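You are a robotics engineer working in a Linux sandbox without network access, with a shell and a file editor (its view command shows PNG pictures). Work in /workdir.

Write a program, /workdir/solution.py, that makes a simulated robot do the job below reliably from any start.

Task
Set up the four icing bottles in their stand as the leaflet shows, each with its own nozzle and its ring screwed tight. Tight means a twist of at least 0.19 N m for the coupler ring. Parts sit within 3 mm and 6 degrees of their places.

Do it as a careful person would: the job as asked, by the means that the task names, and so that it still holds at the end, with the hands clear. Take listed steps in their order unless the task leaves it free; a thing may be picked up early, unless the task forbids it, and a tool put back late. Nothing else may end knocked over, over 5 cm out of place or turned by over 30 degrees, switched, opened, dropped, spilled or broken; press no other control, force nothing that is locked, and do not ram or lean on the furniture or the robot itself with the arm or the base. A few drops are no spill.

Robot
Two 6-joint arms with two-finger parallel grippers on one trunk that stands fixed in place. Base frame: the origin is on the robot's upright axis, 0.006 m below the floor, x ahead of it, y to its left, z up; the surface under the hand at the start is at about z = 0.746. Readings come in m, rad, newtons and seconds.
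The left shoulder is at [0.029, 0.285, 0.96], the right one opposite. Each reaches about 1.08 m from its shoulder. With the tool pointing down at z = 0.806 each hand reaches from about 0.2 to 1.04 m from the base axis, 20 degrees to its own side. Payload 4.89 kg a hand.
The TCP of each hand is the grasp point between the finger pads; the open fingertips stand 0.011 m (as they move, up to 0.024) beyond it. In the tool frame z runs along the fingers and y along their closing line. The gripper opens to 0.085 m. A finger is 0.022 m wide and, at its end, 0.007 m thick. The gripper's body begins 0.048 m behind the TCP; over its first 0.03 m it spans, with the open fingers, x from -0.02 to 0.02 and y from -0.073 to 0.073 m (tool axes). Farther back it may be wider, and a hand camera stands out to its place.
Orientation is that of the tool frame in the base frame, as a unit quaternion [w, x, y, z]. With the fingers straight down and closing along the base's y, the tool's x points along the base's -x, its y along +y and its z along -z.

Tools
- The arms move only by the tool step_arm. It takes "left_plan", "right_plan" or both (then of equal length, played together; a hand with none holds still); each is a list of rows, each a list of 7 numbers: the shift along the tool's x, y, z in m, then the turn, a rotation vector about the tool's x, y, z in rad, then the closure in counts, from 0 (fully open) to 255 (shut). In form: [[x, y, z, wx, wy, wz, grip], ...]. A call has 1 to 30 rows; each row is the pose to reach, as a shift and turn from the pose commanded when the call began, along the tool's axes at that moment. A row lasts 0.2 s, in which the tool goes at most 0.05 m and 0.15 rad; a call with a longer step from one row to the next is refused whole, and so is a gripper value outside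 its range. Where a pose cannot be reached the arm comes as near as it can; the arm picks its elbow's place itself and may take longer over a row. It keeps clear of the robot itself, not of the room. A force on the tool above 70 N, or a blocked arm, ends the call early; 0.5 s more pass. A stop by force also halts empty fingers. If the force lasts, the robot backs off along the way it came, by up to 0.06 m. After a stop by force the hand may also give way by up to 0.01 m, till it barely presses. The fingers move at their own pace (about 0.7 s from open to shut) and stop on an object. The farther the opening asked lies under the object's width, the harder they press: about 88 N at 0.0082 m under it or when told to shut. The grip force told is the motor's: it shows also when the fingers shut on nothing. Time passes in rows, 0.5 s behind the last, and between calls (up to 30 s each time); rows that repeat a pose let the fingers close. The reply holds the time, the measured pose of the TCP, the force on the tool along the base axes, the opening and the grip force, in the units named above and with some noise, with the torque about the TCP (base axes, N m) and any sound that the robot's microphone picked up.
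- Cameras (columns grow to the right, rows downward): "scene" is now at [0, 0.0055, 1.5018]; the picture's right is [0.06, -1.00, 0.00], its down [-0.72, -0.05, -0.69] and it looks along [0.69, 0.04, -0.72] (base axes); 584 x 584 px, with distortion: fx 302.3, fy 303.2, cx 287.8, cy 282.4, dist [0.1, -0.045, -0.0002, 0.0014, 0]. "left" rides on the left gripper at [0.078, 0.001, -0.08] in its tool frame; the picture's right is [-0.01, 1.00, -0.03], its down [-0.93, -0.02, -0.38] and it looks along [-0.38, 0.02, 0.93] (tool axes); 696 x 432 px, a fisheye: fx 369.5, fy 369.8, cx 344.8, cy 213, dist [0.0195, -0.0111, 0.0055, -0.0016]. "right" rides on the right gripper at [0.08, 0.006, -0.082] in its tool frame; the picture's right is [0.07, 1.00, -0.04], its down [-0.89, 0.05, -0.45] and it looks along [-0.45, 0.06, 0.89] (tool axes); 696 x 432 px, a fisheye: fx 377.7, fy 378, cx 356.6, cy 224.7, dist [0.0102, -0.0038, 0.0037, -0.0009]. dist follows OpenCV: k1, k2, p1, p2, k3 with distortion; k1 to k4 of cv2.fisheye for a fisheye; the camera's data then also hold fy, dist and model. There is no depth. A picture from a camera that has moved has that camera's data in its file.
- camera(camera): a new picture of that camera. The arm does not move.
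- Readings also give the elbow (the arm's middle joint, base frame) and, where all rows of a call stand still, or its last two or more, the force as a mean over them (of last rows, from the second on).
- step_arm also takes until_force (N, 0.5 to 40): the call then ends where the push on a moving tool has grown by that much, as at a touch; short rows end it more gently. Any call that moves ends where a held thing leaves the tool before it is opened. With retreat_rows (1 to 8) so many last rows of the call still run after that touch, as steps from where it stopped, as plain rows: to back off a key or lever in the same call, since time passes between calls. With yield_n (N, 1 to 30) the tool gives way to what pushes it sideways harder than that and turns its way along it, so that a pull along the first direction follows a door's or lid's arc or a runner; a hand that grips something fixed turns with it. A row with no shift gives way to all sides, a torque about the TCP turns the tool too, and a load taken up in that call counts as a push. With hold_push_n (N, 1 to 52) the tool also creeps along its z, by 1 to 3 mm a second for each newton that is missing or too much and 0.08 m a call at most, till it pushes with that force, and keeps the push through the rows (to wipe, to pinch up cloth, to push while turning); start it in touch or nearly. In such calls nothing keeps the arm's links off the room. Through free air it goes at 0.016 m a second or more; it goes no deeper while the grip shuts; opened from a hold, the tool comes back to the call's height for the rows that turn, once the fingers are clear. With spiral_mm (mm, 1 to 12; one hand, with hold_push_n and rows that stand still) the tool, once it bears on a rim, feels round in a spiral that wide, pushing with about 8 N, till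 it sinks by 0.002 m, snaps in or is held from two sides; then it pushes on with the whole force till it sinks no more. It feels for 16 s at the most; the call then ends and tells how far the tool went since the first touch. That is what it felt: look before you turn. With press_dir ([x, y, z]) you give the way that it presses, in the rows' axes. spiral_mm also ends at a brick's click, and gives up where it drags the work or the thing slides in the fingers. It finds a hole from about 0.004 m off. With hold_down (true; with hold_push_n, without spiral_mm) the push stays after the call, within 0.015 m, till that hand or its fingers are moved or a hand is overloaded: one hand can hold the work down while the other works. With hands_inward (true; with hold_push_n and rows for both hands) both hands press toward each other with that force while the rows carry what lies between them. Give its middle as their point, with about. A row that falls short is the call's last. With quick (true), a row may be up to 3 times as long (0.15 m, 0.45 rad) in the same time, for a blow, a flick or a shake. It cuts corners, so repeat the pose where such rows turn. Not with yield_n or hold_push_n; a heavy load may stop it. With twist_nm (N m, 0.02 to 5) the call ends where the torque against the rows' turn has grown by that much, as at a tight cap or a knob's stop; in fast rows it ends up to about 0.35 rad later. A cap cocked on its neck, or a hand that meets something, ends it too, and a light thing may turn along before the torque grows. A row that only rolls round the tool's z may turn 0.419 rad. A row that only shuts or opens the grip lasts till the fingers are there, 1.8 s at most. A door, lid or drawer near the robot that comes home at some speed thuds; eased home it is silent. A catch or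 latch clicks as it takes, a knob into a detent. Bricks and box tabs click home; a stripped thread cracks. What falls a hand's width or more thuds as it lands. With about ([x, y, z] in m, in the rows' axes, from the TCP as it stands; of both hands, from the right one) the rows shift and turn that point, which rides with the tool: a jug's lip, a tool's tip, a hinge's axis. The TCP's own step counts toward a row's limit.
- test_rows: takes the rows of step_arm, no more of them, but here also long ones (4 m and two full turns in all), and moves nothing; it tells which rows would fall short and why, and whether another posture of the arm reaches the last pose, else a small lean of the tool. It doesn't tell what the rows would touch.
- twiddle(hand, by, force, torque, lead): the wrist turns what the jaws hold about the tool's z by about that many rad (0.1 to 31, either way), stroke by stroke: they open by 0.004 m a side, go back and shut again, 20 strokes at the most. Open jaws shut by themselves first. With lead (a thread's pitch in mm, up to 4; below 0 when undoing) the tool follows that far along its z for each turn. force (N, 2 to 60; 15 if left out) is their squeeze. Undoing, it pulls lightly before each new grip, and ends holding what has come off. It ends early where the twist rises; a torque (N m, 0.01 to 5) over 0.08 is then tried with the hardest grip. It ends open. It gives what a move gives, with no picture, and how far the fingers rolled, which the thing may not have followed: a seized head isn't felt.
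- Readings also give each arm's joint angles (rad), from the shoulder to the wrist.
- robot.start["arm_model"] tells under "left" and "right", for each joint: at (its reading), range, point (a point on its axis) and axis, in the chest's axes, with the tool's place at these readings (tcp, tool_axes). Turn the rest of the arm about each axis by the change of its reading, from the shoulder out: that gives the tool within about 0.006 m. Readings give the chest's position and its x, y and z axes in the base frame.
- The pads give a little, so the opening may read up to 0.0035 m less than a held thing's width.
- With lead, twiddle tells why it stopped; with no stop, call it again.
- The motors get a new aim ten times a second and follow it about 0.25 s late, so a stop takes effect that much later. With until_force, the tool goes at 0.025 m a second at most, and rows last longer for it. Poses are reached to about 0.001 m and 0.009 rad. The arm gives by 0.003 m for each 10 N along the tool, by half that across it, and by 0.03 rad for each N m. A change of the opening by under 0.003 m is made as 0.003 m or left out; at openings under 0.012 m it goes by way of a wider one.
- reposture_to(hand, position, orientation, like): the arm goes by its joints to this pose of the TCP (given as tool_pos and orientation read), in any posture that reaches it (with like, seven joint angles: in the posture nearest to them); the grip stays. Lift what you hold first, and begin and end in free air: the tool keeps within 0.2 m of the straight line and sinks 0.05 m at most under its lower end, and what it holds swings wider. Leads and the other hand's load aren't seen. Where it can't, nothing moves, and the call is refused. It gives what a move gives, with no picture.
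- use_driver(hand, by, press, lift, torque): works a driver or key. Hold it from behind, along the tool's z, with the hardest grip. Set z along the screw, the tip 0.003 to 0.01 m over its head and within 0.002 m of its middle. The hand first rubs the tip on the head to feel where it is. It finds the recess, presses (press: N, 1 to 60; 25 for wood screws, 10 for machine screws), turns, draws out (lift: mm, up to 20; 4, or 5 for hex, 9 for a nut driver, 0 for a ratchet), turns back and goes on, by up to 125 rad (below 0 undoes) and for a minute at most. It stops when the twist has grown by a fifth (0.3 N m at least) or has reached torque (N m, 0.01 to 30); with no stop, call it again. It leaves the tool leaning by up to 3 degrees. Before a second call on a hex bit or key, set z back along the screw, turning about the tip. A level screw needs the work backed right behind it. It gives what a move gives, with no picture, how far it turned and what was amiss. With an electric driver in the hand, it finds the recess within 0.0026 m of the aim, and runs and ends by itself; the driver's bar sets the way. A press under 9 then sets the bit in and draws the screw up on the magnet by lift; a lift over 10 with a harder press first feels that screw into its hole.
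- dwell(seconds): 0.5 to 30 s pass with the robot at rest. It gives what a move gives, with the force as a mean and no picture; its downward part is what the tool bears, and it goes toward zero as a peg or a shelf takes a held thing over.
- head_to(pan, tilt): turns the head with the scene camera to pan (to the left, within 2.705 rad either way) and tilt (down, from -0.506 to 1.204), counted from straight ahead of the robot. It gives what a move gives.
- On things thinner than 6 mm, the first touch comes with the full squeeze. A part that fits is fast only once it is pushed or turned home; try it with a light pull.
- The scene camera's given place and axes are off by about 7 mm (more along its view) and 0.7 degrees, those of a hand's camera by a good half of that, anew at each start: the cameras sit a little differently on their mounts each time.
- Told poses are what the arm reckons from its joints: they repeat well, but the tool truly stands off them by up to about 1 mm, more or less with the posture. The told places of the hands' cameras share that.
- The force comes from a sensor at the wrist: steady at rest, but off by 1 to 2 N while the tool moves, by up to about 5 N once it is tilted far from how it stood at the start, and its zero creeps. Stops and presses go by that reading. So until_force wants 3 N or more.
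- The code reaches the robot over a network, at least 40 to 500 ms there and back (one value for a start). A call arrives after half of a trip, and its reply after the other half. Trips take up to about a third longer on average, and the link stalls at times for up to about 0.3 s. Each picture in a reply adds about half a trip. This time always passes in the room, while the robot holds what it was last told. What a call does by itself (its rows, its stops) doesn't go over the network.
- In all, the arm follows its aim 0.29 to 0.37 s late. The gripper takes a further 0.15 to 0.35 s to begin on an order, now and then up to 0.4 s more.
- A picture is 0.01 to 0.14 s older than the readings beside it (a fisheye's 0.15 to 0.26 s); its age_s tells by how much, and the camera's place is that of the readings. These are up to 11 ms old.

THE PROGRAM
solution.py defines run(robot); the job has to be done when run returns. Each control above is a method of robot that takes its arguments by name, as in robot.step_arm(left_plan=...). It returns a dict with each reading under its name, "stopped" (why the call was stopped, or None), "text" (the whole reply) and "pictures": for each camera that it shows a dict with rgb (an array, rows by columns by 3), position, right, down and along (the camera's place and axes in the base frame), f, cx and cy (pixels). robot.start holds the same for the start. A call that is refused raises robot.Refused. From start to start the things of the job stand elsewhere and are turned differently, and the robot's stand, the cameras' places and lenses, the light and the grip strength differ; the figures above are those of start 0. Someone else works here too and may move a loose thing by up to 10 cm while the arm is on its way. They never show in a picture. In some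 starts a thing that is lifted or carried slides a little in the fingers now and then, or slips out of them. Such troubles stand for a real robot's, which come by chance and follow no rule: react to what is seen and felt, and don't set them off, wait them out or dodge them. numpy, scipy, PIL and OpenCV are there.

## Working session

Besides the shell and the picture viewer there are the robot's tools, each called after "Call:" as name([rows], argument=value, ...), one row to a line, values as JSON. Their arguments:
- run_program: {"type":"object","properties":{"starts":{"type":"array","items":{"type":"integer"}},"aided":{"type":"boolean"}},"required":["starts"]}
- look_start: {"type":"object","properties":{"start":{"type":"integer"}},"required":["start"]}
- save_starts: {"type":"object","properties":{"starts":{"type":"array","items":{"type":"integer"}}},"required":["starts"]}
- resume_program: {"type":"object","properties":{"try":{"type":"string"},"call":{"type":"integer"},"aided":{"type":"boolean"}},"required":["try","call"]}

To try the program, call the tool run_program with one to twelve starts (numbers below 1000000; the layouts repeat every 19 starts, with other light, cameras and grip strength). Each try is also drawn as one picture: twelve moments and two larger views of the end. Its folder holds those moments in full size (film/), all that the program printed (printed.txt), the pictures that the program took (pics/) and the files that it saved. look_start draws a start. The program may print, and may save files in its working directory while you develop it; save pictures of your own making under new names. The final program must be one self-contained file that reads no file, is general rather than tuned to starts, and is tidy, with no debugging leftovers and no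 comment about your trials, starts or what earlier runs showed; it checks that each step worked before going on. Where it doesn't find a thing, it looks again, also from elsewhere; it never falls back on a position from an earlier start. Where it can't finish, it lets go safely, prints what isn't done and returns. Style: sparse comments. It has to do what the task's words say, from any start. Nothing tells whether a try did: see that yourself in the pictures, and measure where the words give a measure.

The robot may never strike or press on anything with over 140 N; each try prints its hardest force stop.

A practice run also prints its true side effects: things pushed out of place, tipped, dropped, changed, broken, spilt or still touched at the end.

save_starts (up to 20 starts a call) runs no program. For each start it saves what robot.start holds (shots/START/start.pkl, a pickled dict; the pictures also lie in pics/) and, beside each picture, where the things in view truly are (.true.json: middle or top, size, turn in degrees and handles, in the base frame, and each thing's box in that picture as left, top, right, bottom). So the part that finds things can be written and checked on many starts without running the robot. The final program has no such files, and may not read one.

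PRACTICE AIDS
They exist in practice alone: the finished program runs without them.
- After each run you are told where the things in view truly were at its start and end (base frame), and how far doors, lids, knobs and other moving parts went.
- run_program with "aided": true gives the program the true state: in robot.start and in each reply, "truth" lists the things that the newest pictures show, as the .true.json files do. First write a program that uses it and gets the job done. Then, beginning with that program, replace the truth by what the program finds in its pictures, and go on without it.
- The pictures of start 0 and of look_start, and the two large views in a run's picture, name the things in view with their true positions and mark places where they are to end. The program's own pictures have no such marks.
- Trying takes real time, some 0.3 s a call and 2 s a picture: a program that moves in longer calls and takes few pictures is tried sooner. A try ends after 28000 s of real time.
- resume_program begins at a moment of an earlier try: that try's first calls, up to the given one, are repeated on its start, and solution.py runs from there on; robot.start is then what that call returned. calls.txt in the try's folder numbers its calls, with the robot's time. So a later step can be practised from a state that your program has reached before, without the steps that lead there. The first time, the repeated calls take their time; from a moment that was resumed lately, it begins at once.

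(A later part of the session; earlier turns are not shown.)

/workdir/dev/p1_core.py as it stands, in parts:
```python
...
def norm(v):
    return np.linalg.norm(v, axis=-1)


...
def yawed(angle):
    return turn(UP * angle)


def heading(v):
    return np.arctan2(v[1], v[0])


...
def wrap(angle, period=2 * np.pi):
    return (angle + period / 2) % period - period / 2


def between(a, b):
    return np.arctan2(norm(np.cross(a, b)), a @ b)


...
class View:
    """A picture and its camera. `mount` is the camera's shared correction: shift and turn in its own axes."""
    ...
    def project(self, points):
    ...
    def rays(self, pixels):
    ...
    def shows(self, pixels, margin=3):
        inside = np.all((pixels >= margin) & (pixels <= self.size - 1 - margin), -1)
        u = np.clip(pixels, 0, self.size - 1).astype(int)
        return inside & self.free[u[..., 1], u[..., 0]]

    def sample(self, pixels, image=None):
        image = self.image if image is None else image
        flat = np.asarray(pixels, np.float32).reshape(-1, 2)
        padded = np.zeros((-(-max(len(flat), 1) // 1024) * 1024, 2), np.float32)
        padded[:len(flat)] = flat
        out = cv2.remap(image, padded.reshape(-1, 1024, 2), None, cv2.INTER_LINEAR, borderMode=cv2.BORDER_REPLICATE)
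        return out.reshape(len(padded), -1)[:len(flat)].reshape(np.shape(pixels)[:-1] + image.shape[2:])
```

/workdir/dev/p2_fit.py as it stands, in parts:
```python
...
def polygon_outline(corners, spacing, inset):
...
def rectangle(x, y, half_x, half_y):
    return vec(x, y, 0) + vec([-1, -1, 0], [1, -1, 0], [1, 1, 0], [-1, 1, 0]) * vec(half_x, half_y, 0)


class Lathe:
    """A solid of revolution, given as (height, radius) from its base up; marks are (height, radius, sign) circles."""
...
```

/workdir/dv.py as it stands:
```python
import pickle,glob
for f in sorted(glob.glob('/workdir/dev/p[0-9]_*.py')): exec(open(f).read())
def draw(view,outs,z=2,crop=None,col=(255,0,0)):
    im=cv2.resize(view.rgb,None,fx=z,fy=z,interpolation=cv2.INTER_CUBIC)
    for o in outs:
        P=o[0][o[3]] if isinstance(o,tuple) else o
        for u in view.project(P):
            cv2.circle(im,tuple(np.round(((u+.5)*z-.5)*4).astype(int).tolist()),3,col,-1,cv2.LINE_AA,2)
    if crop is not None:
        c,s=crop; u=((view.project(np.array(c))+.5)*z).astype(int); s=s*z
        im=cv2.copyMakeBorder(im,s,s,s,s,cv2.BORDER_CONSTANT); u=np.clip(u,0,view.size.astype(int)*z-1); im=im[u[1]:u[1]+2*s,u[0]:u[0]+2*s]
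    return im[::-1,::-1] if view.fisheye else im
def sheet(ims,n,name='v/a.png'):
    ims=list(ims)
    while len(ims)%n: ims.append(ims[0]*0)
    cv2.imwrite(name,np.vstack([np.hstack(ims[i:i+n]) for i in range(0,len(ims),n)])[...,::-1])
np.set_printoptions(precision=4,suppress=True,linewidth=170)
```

```bash
cd /workdir; head -12 runs/007_start0/printed.txt | cut -c1-200; ls dev
```

```text
back [0.5953, -0.0385, 0.8841] 0.084 [0.1, 0.0, -0.1] [-0.01, 0.04, 0.01] 0.0521 0.0 []
grip [0.5953, -0.0385, 0.8842] 0.084 [0.8, -0.5, 0.3] [0.0, 0.1, 0.01] 0.0347 75.7 []
    [('bottle stand', [0.489, -0.035, 0.766], -175.0, 0), ('blue icing bottle', [0.595, -0.039, 0.818], -88.0, 0), ('coupler ring', [0.595, -0.039, 0.865], -25.0, 0)]
0 [0.5954, -0.0386, 0.8841] 0.159 [0.3, -0.6, -0.1] [0.06, 0.04, 0.03] 0.0347 76.0 []
1 [0.5954, -0.0387, 0.8841] 0.239 [0.6, -0.3, -0.1] [0.0, 0.1, 0.02] 0.0347 75.9 []
2 [0.5954, -0.0388, 0.8841] 0.323 [0.1, 0.1, -0.1] [-0.03, 0.02, 0.03] 0.0347 75.5 []
3 [0.5954, -0.0388, 0.884] 0.398 [-0.1, -0.6, -0.2] [0.05, -0.04, 0.05] 0.0347 76.0 []
    [('bottle stand', [0.489, -0.035, 0.766], -175.0, 0), ('blue icing bottle', [0.595, -0.039, 0.818], -88.0, 0), ('coupler ring', [0.595, -0.039, 0.865], -43.0, 0)]
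4 [0.5954, -0.0387, 0.884] 0.483 [0.3, -0.3, 0.2] [0.1, 0.05, 0.04] 0.0347 75.9 []
5 [0.5957, -0.0388, 0.884] 0.557 [0.3, -0.3, 0.0] [0.02, -0.03, 0.05] 0.0347 75.8 []
6 [0.596, -0.0385, 0.8837] 0.639 [1.0, -0.4, 0.5] [0.02, -0.16, 0.11] 0.0347 76.1 []
7 [0.5957, -0.0386, 0.8836] 0.719 [1.8, -0.5, 0.0] [0.03, -0.09, 0.14] 0.0347 76.0 []
base0.py
p1_core.py
p2_fit.py
```

```bash
cd /workdir
cat > t2.py <<'E'
from dv import *
R=pickle.load(open('runs/005_start0/recs.pkl','rb'))
mr=np.load('v/mr.npy');ml=np.load('v/ml.npy')
v=View(pickle.load(open('shots/0/start.pkl','rb'))['pictures']['right'],mr)
c=vec(0.678,-0.276,0.76); Q=yawed(np.radians(-79)); res=0.0005
xs,ys=np.meshgrid(np.arange(-0.14,0.14,res),np.arange(0.19,-0.19,-res))
im=v.sample(v.project(c+np.stack([xs,ys,0*xs],-1)@Q.T)).astype(np.uint8).copy()
im2=v.sample(v.project(c+UP*0.009+np.stack([xs,ys,0*xs],-1)@Q.T)).astype(np.uint8).copy()
for i in (im,im2):
  for k in range(-14,14):
    x=int((k*0.01+0.14)/res); cv2.line(i,(x,0),(x,8 if k%5 else 20),(255,0,0),1)
  for k in range(-19,19):
    y=int((0.19-k*0.01)/res); cv2.line(i,(0,y),(8 if k%5 else 20,y),(255,0,0),1)
sheet([im,im2],2)
ims=[]
for s in [0,1,4,5,7,15,17,10]:
    v=View(pickle.load(open(f'shots/{s}/start.pkl','rb'))['pictures']['scene'],np.zeros(6))
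    import json
    z=json.load(open(f'shots/{s}/pics/000_scene.true.json'))['things'][0]['foot_top_z'][0]
    ys,xs=np.meshgrid(np.arange(1.0,-0.8,-0.004),np.arange(1.4,0.1,-0.004))
    i=v.sample(v.project(np.stack([xs,ys,0*xs+z],-1))).astype(np.uint8).copy()
    for k in range(-8,10): cv2.line(i,(int((1-k*.1)/.004),0),(int((1-k*.1)/.004),5 if k%5 else 14),(255,0,0))
    for k in range(1,14): cv2.line(i,(0,int((1.4-k*.1)/.004)),(5 if k%5 else 14,int((1.4-k*.1)/.004)),(255,0,0))
    ims.append(i)
sheet(ims,4,'v/b.png')
# leaflet corners, triangulated from two hand pictures
L=lambda n: View(pickle.load(open(f'runs/003_start0/{n}.pkl','rb'))['pictures']['right'],mr)
a,b=L('leaf3'),L('leaf2')
def tri(vs,us):
    A=0;B=0
    for v,u in zip(vs,us):
        d=v.rays(vec(695,431)-u); M=np.eye(3)-np.outer(d,d); A=A+M;B=B+M@v.eye
    return np.linalg.solve(A,B)
for u,w in [((185,85),(786,93)),((137,406),(735,374)),((624,403),(1203,422)),((590,94),(1178,90))]:
    print(tri([a,b],[vec(*u),vec(*w)-(696,0)]))
E
python3 t2.py
```

```text
[0.9949 0.1806 1.0117]
[0.8655 0.1854 0.7495]
[ 0.8812 -0.2368  0.7506]
[ 1.0091 -0.2209  1.0157]
```

View /workdir/v/a.png

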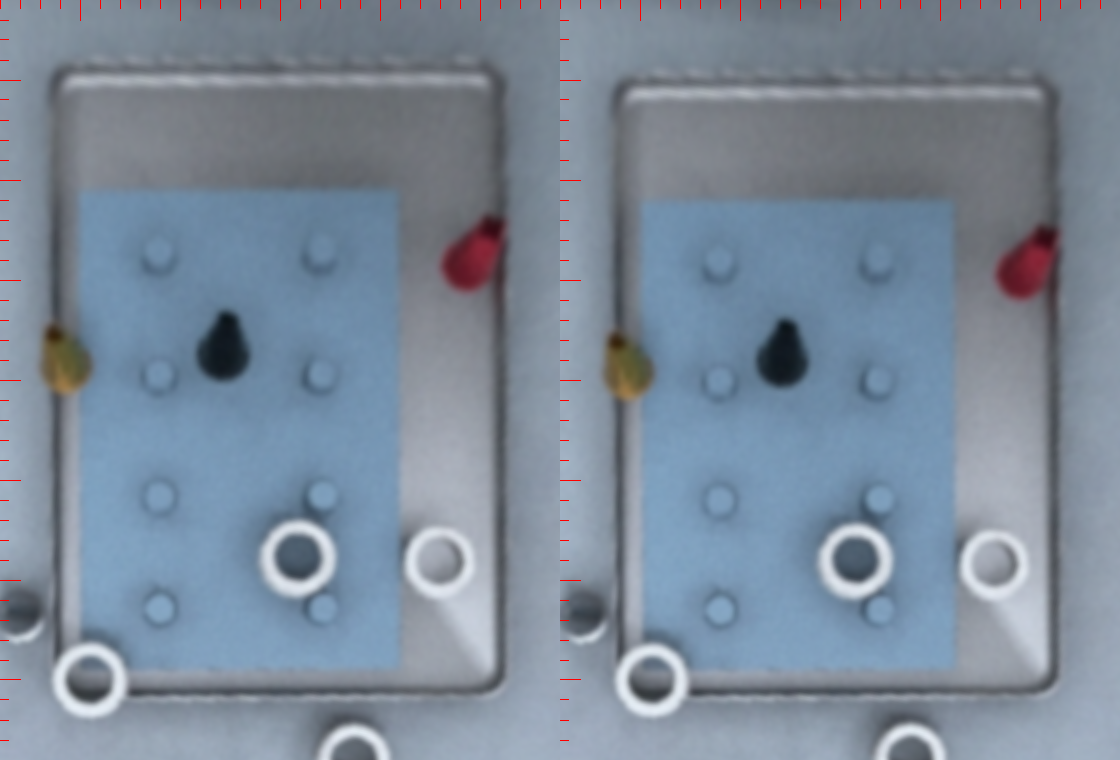

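View /workdir/v/b.png

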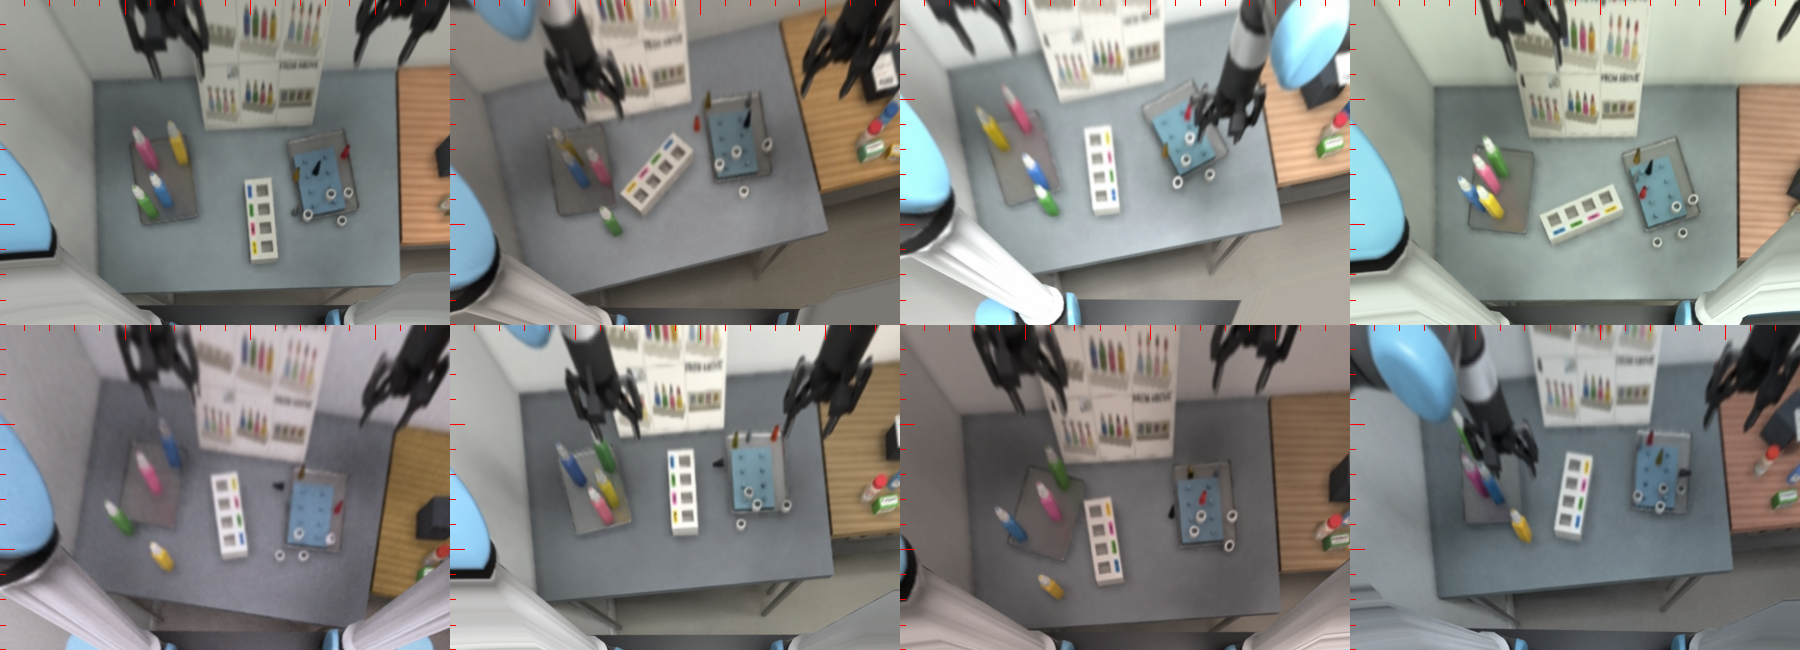

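```bash
cd /workdir
cat > dev/p3_shapes.py <<'E'


# The things of the job. The leaflet gives the order of the steps and each bottle's pocket and nozzle.

COLOURS = ("blue", "green", "pink", "yellow")
NOZZLES = ("silver", "gold", "black", "red")
LABEL_RGB = vec([70, 125, 210], [100, 175, 95], [240, 140, 195], [240, 225, 100])
TABLE_GUESS = 0.742
STAND_HEIGHT, POCKET_FLOOR, POCKET_HALF, POCKET_Y = 0.04, 0.012, 0.02175, 0.013
POCKET_X = 0.07 * (np.arange(4) - 1.5)
PAN_FLOOR, PAN_RIM, PEG_TOP = 0.004, 0.014, 0.023
PAN_HALF, MAT_HALF, MAT_AT = vec(0.115, 0.16), vec(0.08, 0.12), vec(-0.02, -0.025)
PEGS = vec(*itertools.product((-0.06, 0.02), (0.06, 0, -0.06, -0.115)))
BOTTLE_HALF, BOTTLE_CORNER, BODY_TOP, NECK_TOP, BOTTLE_TOP = 0.021, 0.006, 0.078, 0.11, 0.12
RING_START, RING_HOME, THREAD_PITCH = 0.107, 0.098, 3.0
TIGHT = 0.19

NECK = Lathe([(90, 16.5), (95, 16.5), (95, 13.4), (110, 13.4), (110, 9.6), (116, 9.3), (120, 7.2)], [(120, 5.2, 0)])
RING = Lathe([(0, 17.9), (15, 17.9), (16, 17.2)], [(16, 11.8, -1)])
CONES = {name: Lathe([(0, 13.1), (1.5, 13.1), (1.5, 11.5), (12, 10.8), (height, tip)])
         for name, height, tip in zip(NOZZLES, (42, 39.6, 43.6, 36), (1.7, 5.3, 4.4, 6.1))}


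class Pose:
    def __init__(self, p, R):
        self.p, self.R = np.array(p, float), np.array(R, float)

    def __matmul__(self, other):
        return Pose(self.p + self.R @ other.p, self.R @ other.R)

    def inverse(self):
        return Pose(-self.R.T @ self.p, self.R.T)

    def place(self, points):
        return self.p + points @ self.R.T

    def local(self, points):
        return (points - self.p) @ self.R

    def shifted(self, by):
        return Pose(self.p + by, self.R)

    def backed(self, distance):
        return self.shifted(-distance * self.axis)

    @property
    def axis(self):
        return self.R[:, 2]

    @property
    def yaw(self):
        return heading(self.R[:, 0])

    @property
    def tilt(self):
        return between(self.axis, UP)


def flat_outline(pose, polygons):
    """Outline of polygons, given as (corners, spacing, inset, sign), that lie in a pose's plane."""
    parts = [polygon_outline(*polygon[:3]) for polygon in polygons]
    points, tangents = (np.vstack([part[k] for part in parts]) for k in (0, 1))
    signs = np.concatenate([np.full(len(part[0]), polygon[3]) for part, polygon in zip(parts, polygons)])
    return pose.place(points), tangents @ pose.R.T, signs, np.ones(len(points), bool)


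def stand_outline(pose):
    return flat_outline(pose, [(rectangle(0, 0, 0.1502, 0.0502), 0.008, 0.005, 1)]
                        + [(rectangle(x, POCKET_Y, POCKET_HALF, POCKET_HALF)[::-1], 0.006, 0.004, 1) for x in POCKET_X])


def mat_outline(pose):
    return flat_outline(pose, [(rectangle(*MAT_AT, *MAT_HALF), 0.006, 0.004, 0)])
E
cat > dev/p4_find.py <<'E'


# Finding the large things in a picture

GRID = 0.004
GRID_X, GRID_Y = np.arange(0.15, 1.25, GRID), np.arange(-0.8, 1.0, GRID)


def top_view(view, z):
    x, y = np.meshgrid(GRID_X, GRID_Y, indexing="ij")
    pixels = view.project(np.stack([x, y, np.full_like(x, z)], -1))
    image, seen = view.sample(pixels), view.shows(pixels)
    image[~seen] = np.median(image[seen], axis=0)
    return image


def match_pattern(image, z, half, paint, yaws):
    """The best place and turn for the pattern paint(x, y) in a top view, and how well it correlates there."""
    x, y = np.meshgrid(*(GRID * np.arange(-round(h / GRID), round(h / GRID) + 1) for h in half), indexing="ij")
    pattern = cv2.GaussianBlur(paint(x, y).astype(np.float32), (0, 0), 0.7)
    middle, size, best = (vec(*image.shape[:2]) - 1) / 2, int(norm(vec(*image.shape[:2]))), (-1, None)
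    for yaw in yaws:
        R = yawed(yaw)[:2, :2]
        warp = np.c_[R, middle - R @ vec(size / 2, size / 2)][::-1][:, [1, 0, 2]]
        turned = cv2.warpAffine(image, warp, (size, size), flags=cv2.INTER_LINEAR | cv2.WARP_INVERSE_MAP,
                                borderValue=cv2.mean(image))
        _, score, _, (j, i) = cv2.minMaxLoc(cv2.matchTemplate(turned, pattern, cv2.TM_CCOEFF_NORMED))
        if score > best[0]:
            cell = middle + R @ (vec(i, j) + (vec(*x.shape) - 1) / 2 - size / 2)
            best = score, Pose([GRID_X[0] + GRID * cell[0], GRID_Y[0] + GRID * cell[1], z], yawed(yaw))
    return best


def within(x, y, centre, half):
    return (np.abs(x - centre[0]) < half[0]) & (np.abs(y - centre[1]) < half[1])


def dither(image, amount):
    """A little noise keeps plain areas from correlating with anything."""
    return image + np.random.default_rng(0).normal(0, amount, image.shape).astype(np.float32)


def spot_stand(view, table):
    def paint(x, y):
        out = np.where(within(x, y, (0, 0), (0.15, 0.05)), 225.0, 125.0)[..., None] * np.ones(3)
        for at, rgb in zip(POCKET_X, LABEL_RGB):
            out[within(x, y, (at, POCKET_Y), (POCKET_HALF, POCKET_HALF))] = 125
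            out[within(x, y, (at, -0.0335), (0.025, 0.008))] = rgb * 0.85
        return out

    z = table + STAND_HEIGHT
    score, pose = match_pattern(dither(top_view(view, z), 4), z, (0.175, 0.075), paint, np.radians(np.arange(0, 360, 4)))
    return pose if score > 0.45 else None


def spot_pan(view, table):
    def paint(x, y):
        return np.where(within(x, y, MAT_AT, MAT_HALF), 1.0, np.where(within(x, y, (0, 0), PAN_HALF), -0.6, 0.0))

    z = table + PAN_RIM
    image = np.log(top_view(view, z) + 8)
    blueness = image[..., 2] - image[..., 0]
    blueness = np.clip(blueness - np.median(blueness[40:200, 100:300]), -0.2, 0.3)
    score, pose = match_pattern(dither(blueness, 0.03), z, PAN_HALF + 0.02, paint, np.radians(np.arange(0, 360, 4)))
    return pose if score > 0.45 else None


def spot_leaflet(view, table):
    """The middle of the leaflet's lower edge; x points away from its face."""
    def paint(x, y):
        return ((x > 0) & (np.abs(y) < 0.21 + 0.08 * x)) * 1.0

    image = dither(np.log(top_view(view, table).min(-1) + 8), 0.06)
    image[GRID_X < 0.7] = np.median(image)
    score, pose = match_pattern(image, table, (0.04, 0.26), paint, np.radians(np.arange(-24, 25, 2)))
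    return pose if score > 0.5 else None


def spot_wall(view, table):
    """The line where the table meets the lighter wall on its left; y points into the wall."""
    brightness = np.log(view.image.mean(-1) + 8)
    along, offsets, best = np.linspace(-0.25, 0.3, 40), np.arange(0.4, 0.98, 0.004), (0.02, None)
    for yaw in np.radians(np.arange(-20, 21)):
        R = yawed(yaw)
        line = vec(0.7, 0, table) + offsets[:, None, None] * vec(0, 1, 0) + along[:, None] * R[:, 0]
        step = np.subtract(*(view.sample(view.project(line + s * R[:, 1]), brightness) for s in (0.012, -0.012)))
        score = np.percentile(step, 35, axis=1)
        if score.max() > best[0]:
            best = score.max(), Pose([0.7, offsets[score.argmax()], table], R)
    return best[1]
E
cat >> dv.py <<'E'
import json
def truth_of(s):
    th={}
    for c in ['scene','left','right']:
        for t in json.load(open(f'/workdir/shots/{s}/pics/000_{c}.true.json'))['things']: th[(t['name'],tuple(t['centre']))]=t
    return list(th.values())
E
cat > t2.py <<'E'
from dv import *
import time
ims=[]
for s in range(38):
    v=View(pickle.load(open(f'shots/{s}/start.pkl','rb'))['pictures']['scene'],np.zeros(6))
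    T={t['name']:t for t in truth_of(s)}
    t0=time.time()
    out=[]
    P=[f(v,TABLE_GUESS) for f in (spot_stand,spot_pan,spot_leaflet,spot_wall)]
    for p,n in zip(P,['bottle stand','nozzle pan','leaflet','']):
        if p is None: out.append('NONE')
        elif n=='leaflet' and n in T: out.append('L %s %.0f'%(((p.p+0.096*p.R[:,0]-T[n]['centre'])[:2]*1000).round(),np.degrees(p.yaw)-90-T[n]['yaw']))
        elif n in T: out.append('%s %.0f'%(((p.p-T[n]['centre'])[:2]*1000).round(),np.degrees(wrap(p.yaw-np.radians(T[n]['yaw'])))))
        else: out.append('%s %.0f'%(p.p[:2].round(2),np.degrees(p.yaw)))
    print(s,' | '.join(out),round(time.time()-t0,1))
    pts=[P[2].place(np.linspace([0,-.21,0],[0,.21,0],20))] if P[2] else []
    if P[3]: pts.append(P[3].place(np.linspace([-.3,0,0],[.3,0,0],20)))
    ims.append(draw(v,pts,1)[170:400,40:400])
sheet(ims[:20],5)
E
python3 t2.py
```

```text
0 [12. -7.] -1 | [ 17. -14.] -1 | [ 0.14 -0.59] 0 | [0.7  0.63] 1 4.3
1 [ 5. -3.] 1 | [ 5. -8.] 1 | [ 0.14 -0.59] 0 | [0.7 0.8] 14 4.2
2 [3. 8.] 2 | [ 6. 10.] 0 | [ 0.14 -0.59] 0 | [0.7  0.57] -7 4.2
3 [-24.   8.] 1 | [-34.  19.] 0 | [0.87 0.  ] -6 | [0.7  0.66] -7 4.2
4 [30. -6.] 2 | [-218.  991.] -102 | [1.03 0.15] 12 | [0.7  0.73] 11 4.4
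5 [6. 3.] -1 | [6. 1.] 1 | L [ 228. -657.] 0 | [0.7  0.67] 0 4.5
6 [-21.  -4.] -2 | [-28.   8.] 0 | L [-740. -390.] 2 | [0.7  0.53] -9 4.4
7 [-5. -1.] 0 | [-10.   4.] 0 | [ 0.14 -0.59] 0 | [0.7  0.68] -9 4.3
8 [16. -0.] 1 | [18. -6.] 1 | [ 0.14 -0.59] 0 | [0.7 0.7] 8 4.3
9 [15. -1.] 0 | [ 4. -3.] 1 | [ 0.88 -0.12] -10 | [0.7  0.54] -7 4.2
10 [10. -3.] 1 | [ 2. -7.] 1 | [1.01 0.01] 2 | [0.7 0.7] 5 4.1
11 [-16.   1.] 1 | [-24.   9.] 0 | [ 0.14 -0.59] 0 | [0.7  0.54] -2 3.9
12 [4. 5.] 1 | [-3.  3.] -1 | [ 0.14 -0.59] 0 | [0.7  0.66] -1 4.0
13 [-6. -0.] -2 | [-18.   5.] 2 | [ 0.89 -0.  ] 2 | [0.7  0.61] 3 4.0
14 [-13.  -6.] 1 | [-20.  -3.] -0 | [ 0.14 -0.59] 0 | [0.7  0.59] -2 3.9
15 [-14.  13.] 1 | [-18.  13.] -1 | [ 0.14 -0.59] 0 | [0.7 0.7] 5 3.9
16 [ -8. -16.] -1 | [-10. -16.] -2 | [ 0.14 -0.59] 0 | [0.7  0.56] -6 3.9
17 [ 5. 12.] -1 | [9. 6.] 1 | L [-698. -714.] -4 | [0.7  0.74] 4 4.0
18 [ 9. -5.] 2 | [8. 1.] 5 | [ 0.14 -0.59] 0 | [0.7  0.64] -2 4.1
19 [12. -7.] -1 | [ 13. -15.] -1 | [ 0.9  -0.03] 2 | [0.7  0.64] 2 4.1
20 [-17. -10.] 1 | [-20.  -4.] 1 | [ 0.14 -0.59] 0 | [0.7  0.78] 13 4.3
21 [ 8. 16.] -2 | [ 6. 18.] 0 | L [-235.  873.] 7 | [0.7  0.59] -8 4.2
22 [15.  2.] 1 | [23. -4.] 0 | [ 0.14 -0.59] 0 | [0.7  0.69] -5 4.3
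23 [23. 13.] 2 | [28. 14.] 2 | [1.03 0.17] 14 | [0.7  0.77] 12 4.4
24 [-0. -3.] -1 | [-1. -5.] 1 | L [ 4. -2.] 0 | [0.7  0.66] 0 4.3
25 [-2. -8.] 2 | [-6. -4.] 0 | [ 0.89 -0.2 ] -2 | [0.7  0.55] -7 4.4
26 [2. 4.] 0 | [-2.  3.] 0 | [ 0.14 -0.59] 0 | [0.7  0.69] -9 4.2
27 [-4. -4.] 1 | [-12.  -5.] -3 | [0.93 0.03] 10 | [0.7  0.68] 6 4.3
28 [ 1. -9.] 0 | [ -9. -14.] 1 | [0.7  0.78] 0 | [0.7  0.52] -8 4.3
29 [31.  6.] 1 | [38. -8.] 1 | [ 0.14 -0.59] 0 | [0.7  0.74] 6 4.2
30 [ 5. 10.] 1 | [ 1. 11.] 0 | [ 0.14 -0.59] 0 | [0.7  0.57] -2 4.1
31 [6. 1.] 1 | [ 1. -1.] -1 | [ 0.14 -0.59] 0 | [0.7  0.64] -2 4.1
32 [  8. -13.] 2 | [ 10. -11.] 2 | [ 0.9  -0.01] 2 | [0.7  0.59] 3 4.1
33 [-5. -7.] 1 | [-12.  -2.] -0 | [ 0.96 -0.08] 0 | [0.7  0.59] -2 3.9
34 [7. 2.] 1 | [ 7. -2.] -1 | [ 0.14 -0.59] 0 | [0.7  0.69] 6 4.0
35 [ 2. -1.] -1 | [ 6. -6.] -2 | [ 0.93 -0.01] -4 | [0.7  0.58] -5 4.1
36 [-10.   7.] -1 | [-11.   8.] 1 | L [-698. -714.] -4 | [0.7  0.72] 3 4.1
37 [ 5. -9.] 2 | [ 5. -4.] 5 | [ 0.14 -0.59] 0 | [0.7  0.63] -2 4.1
```

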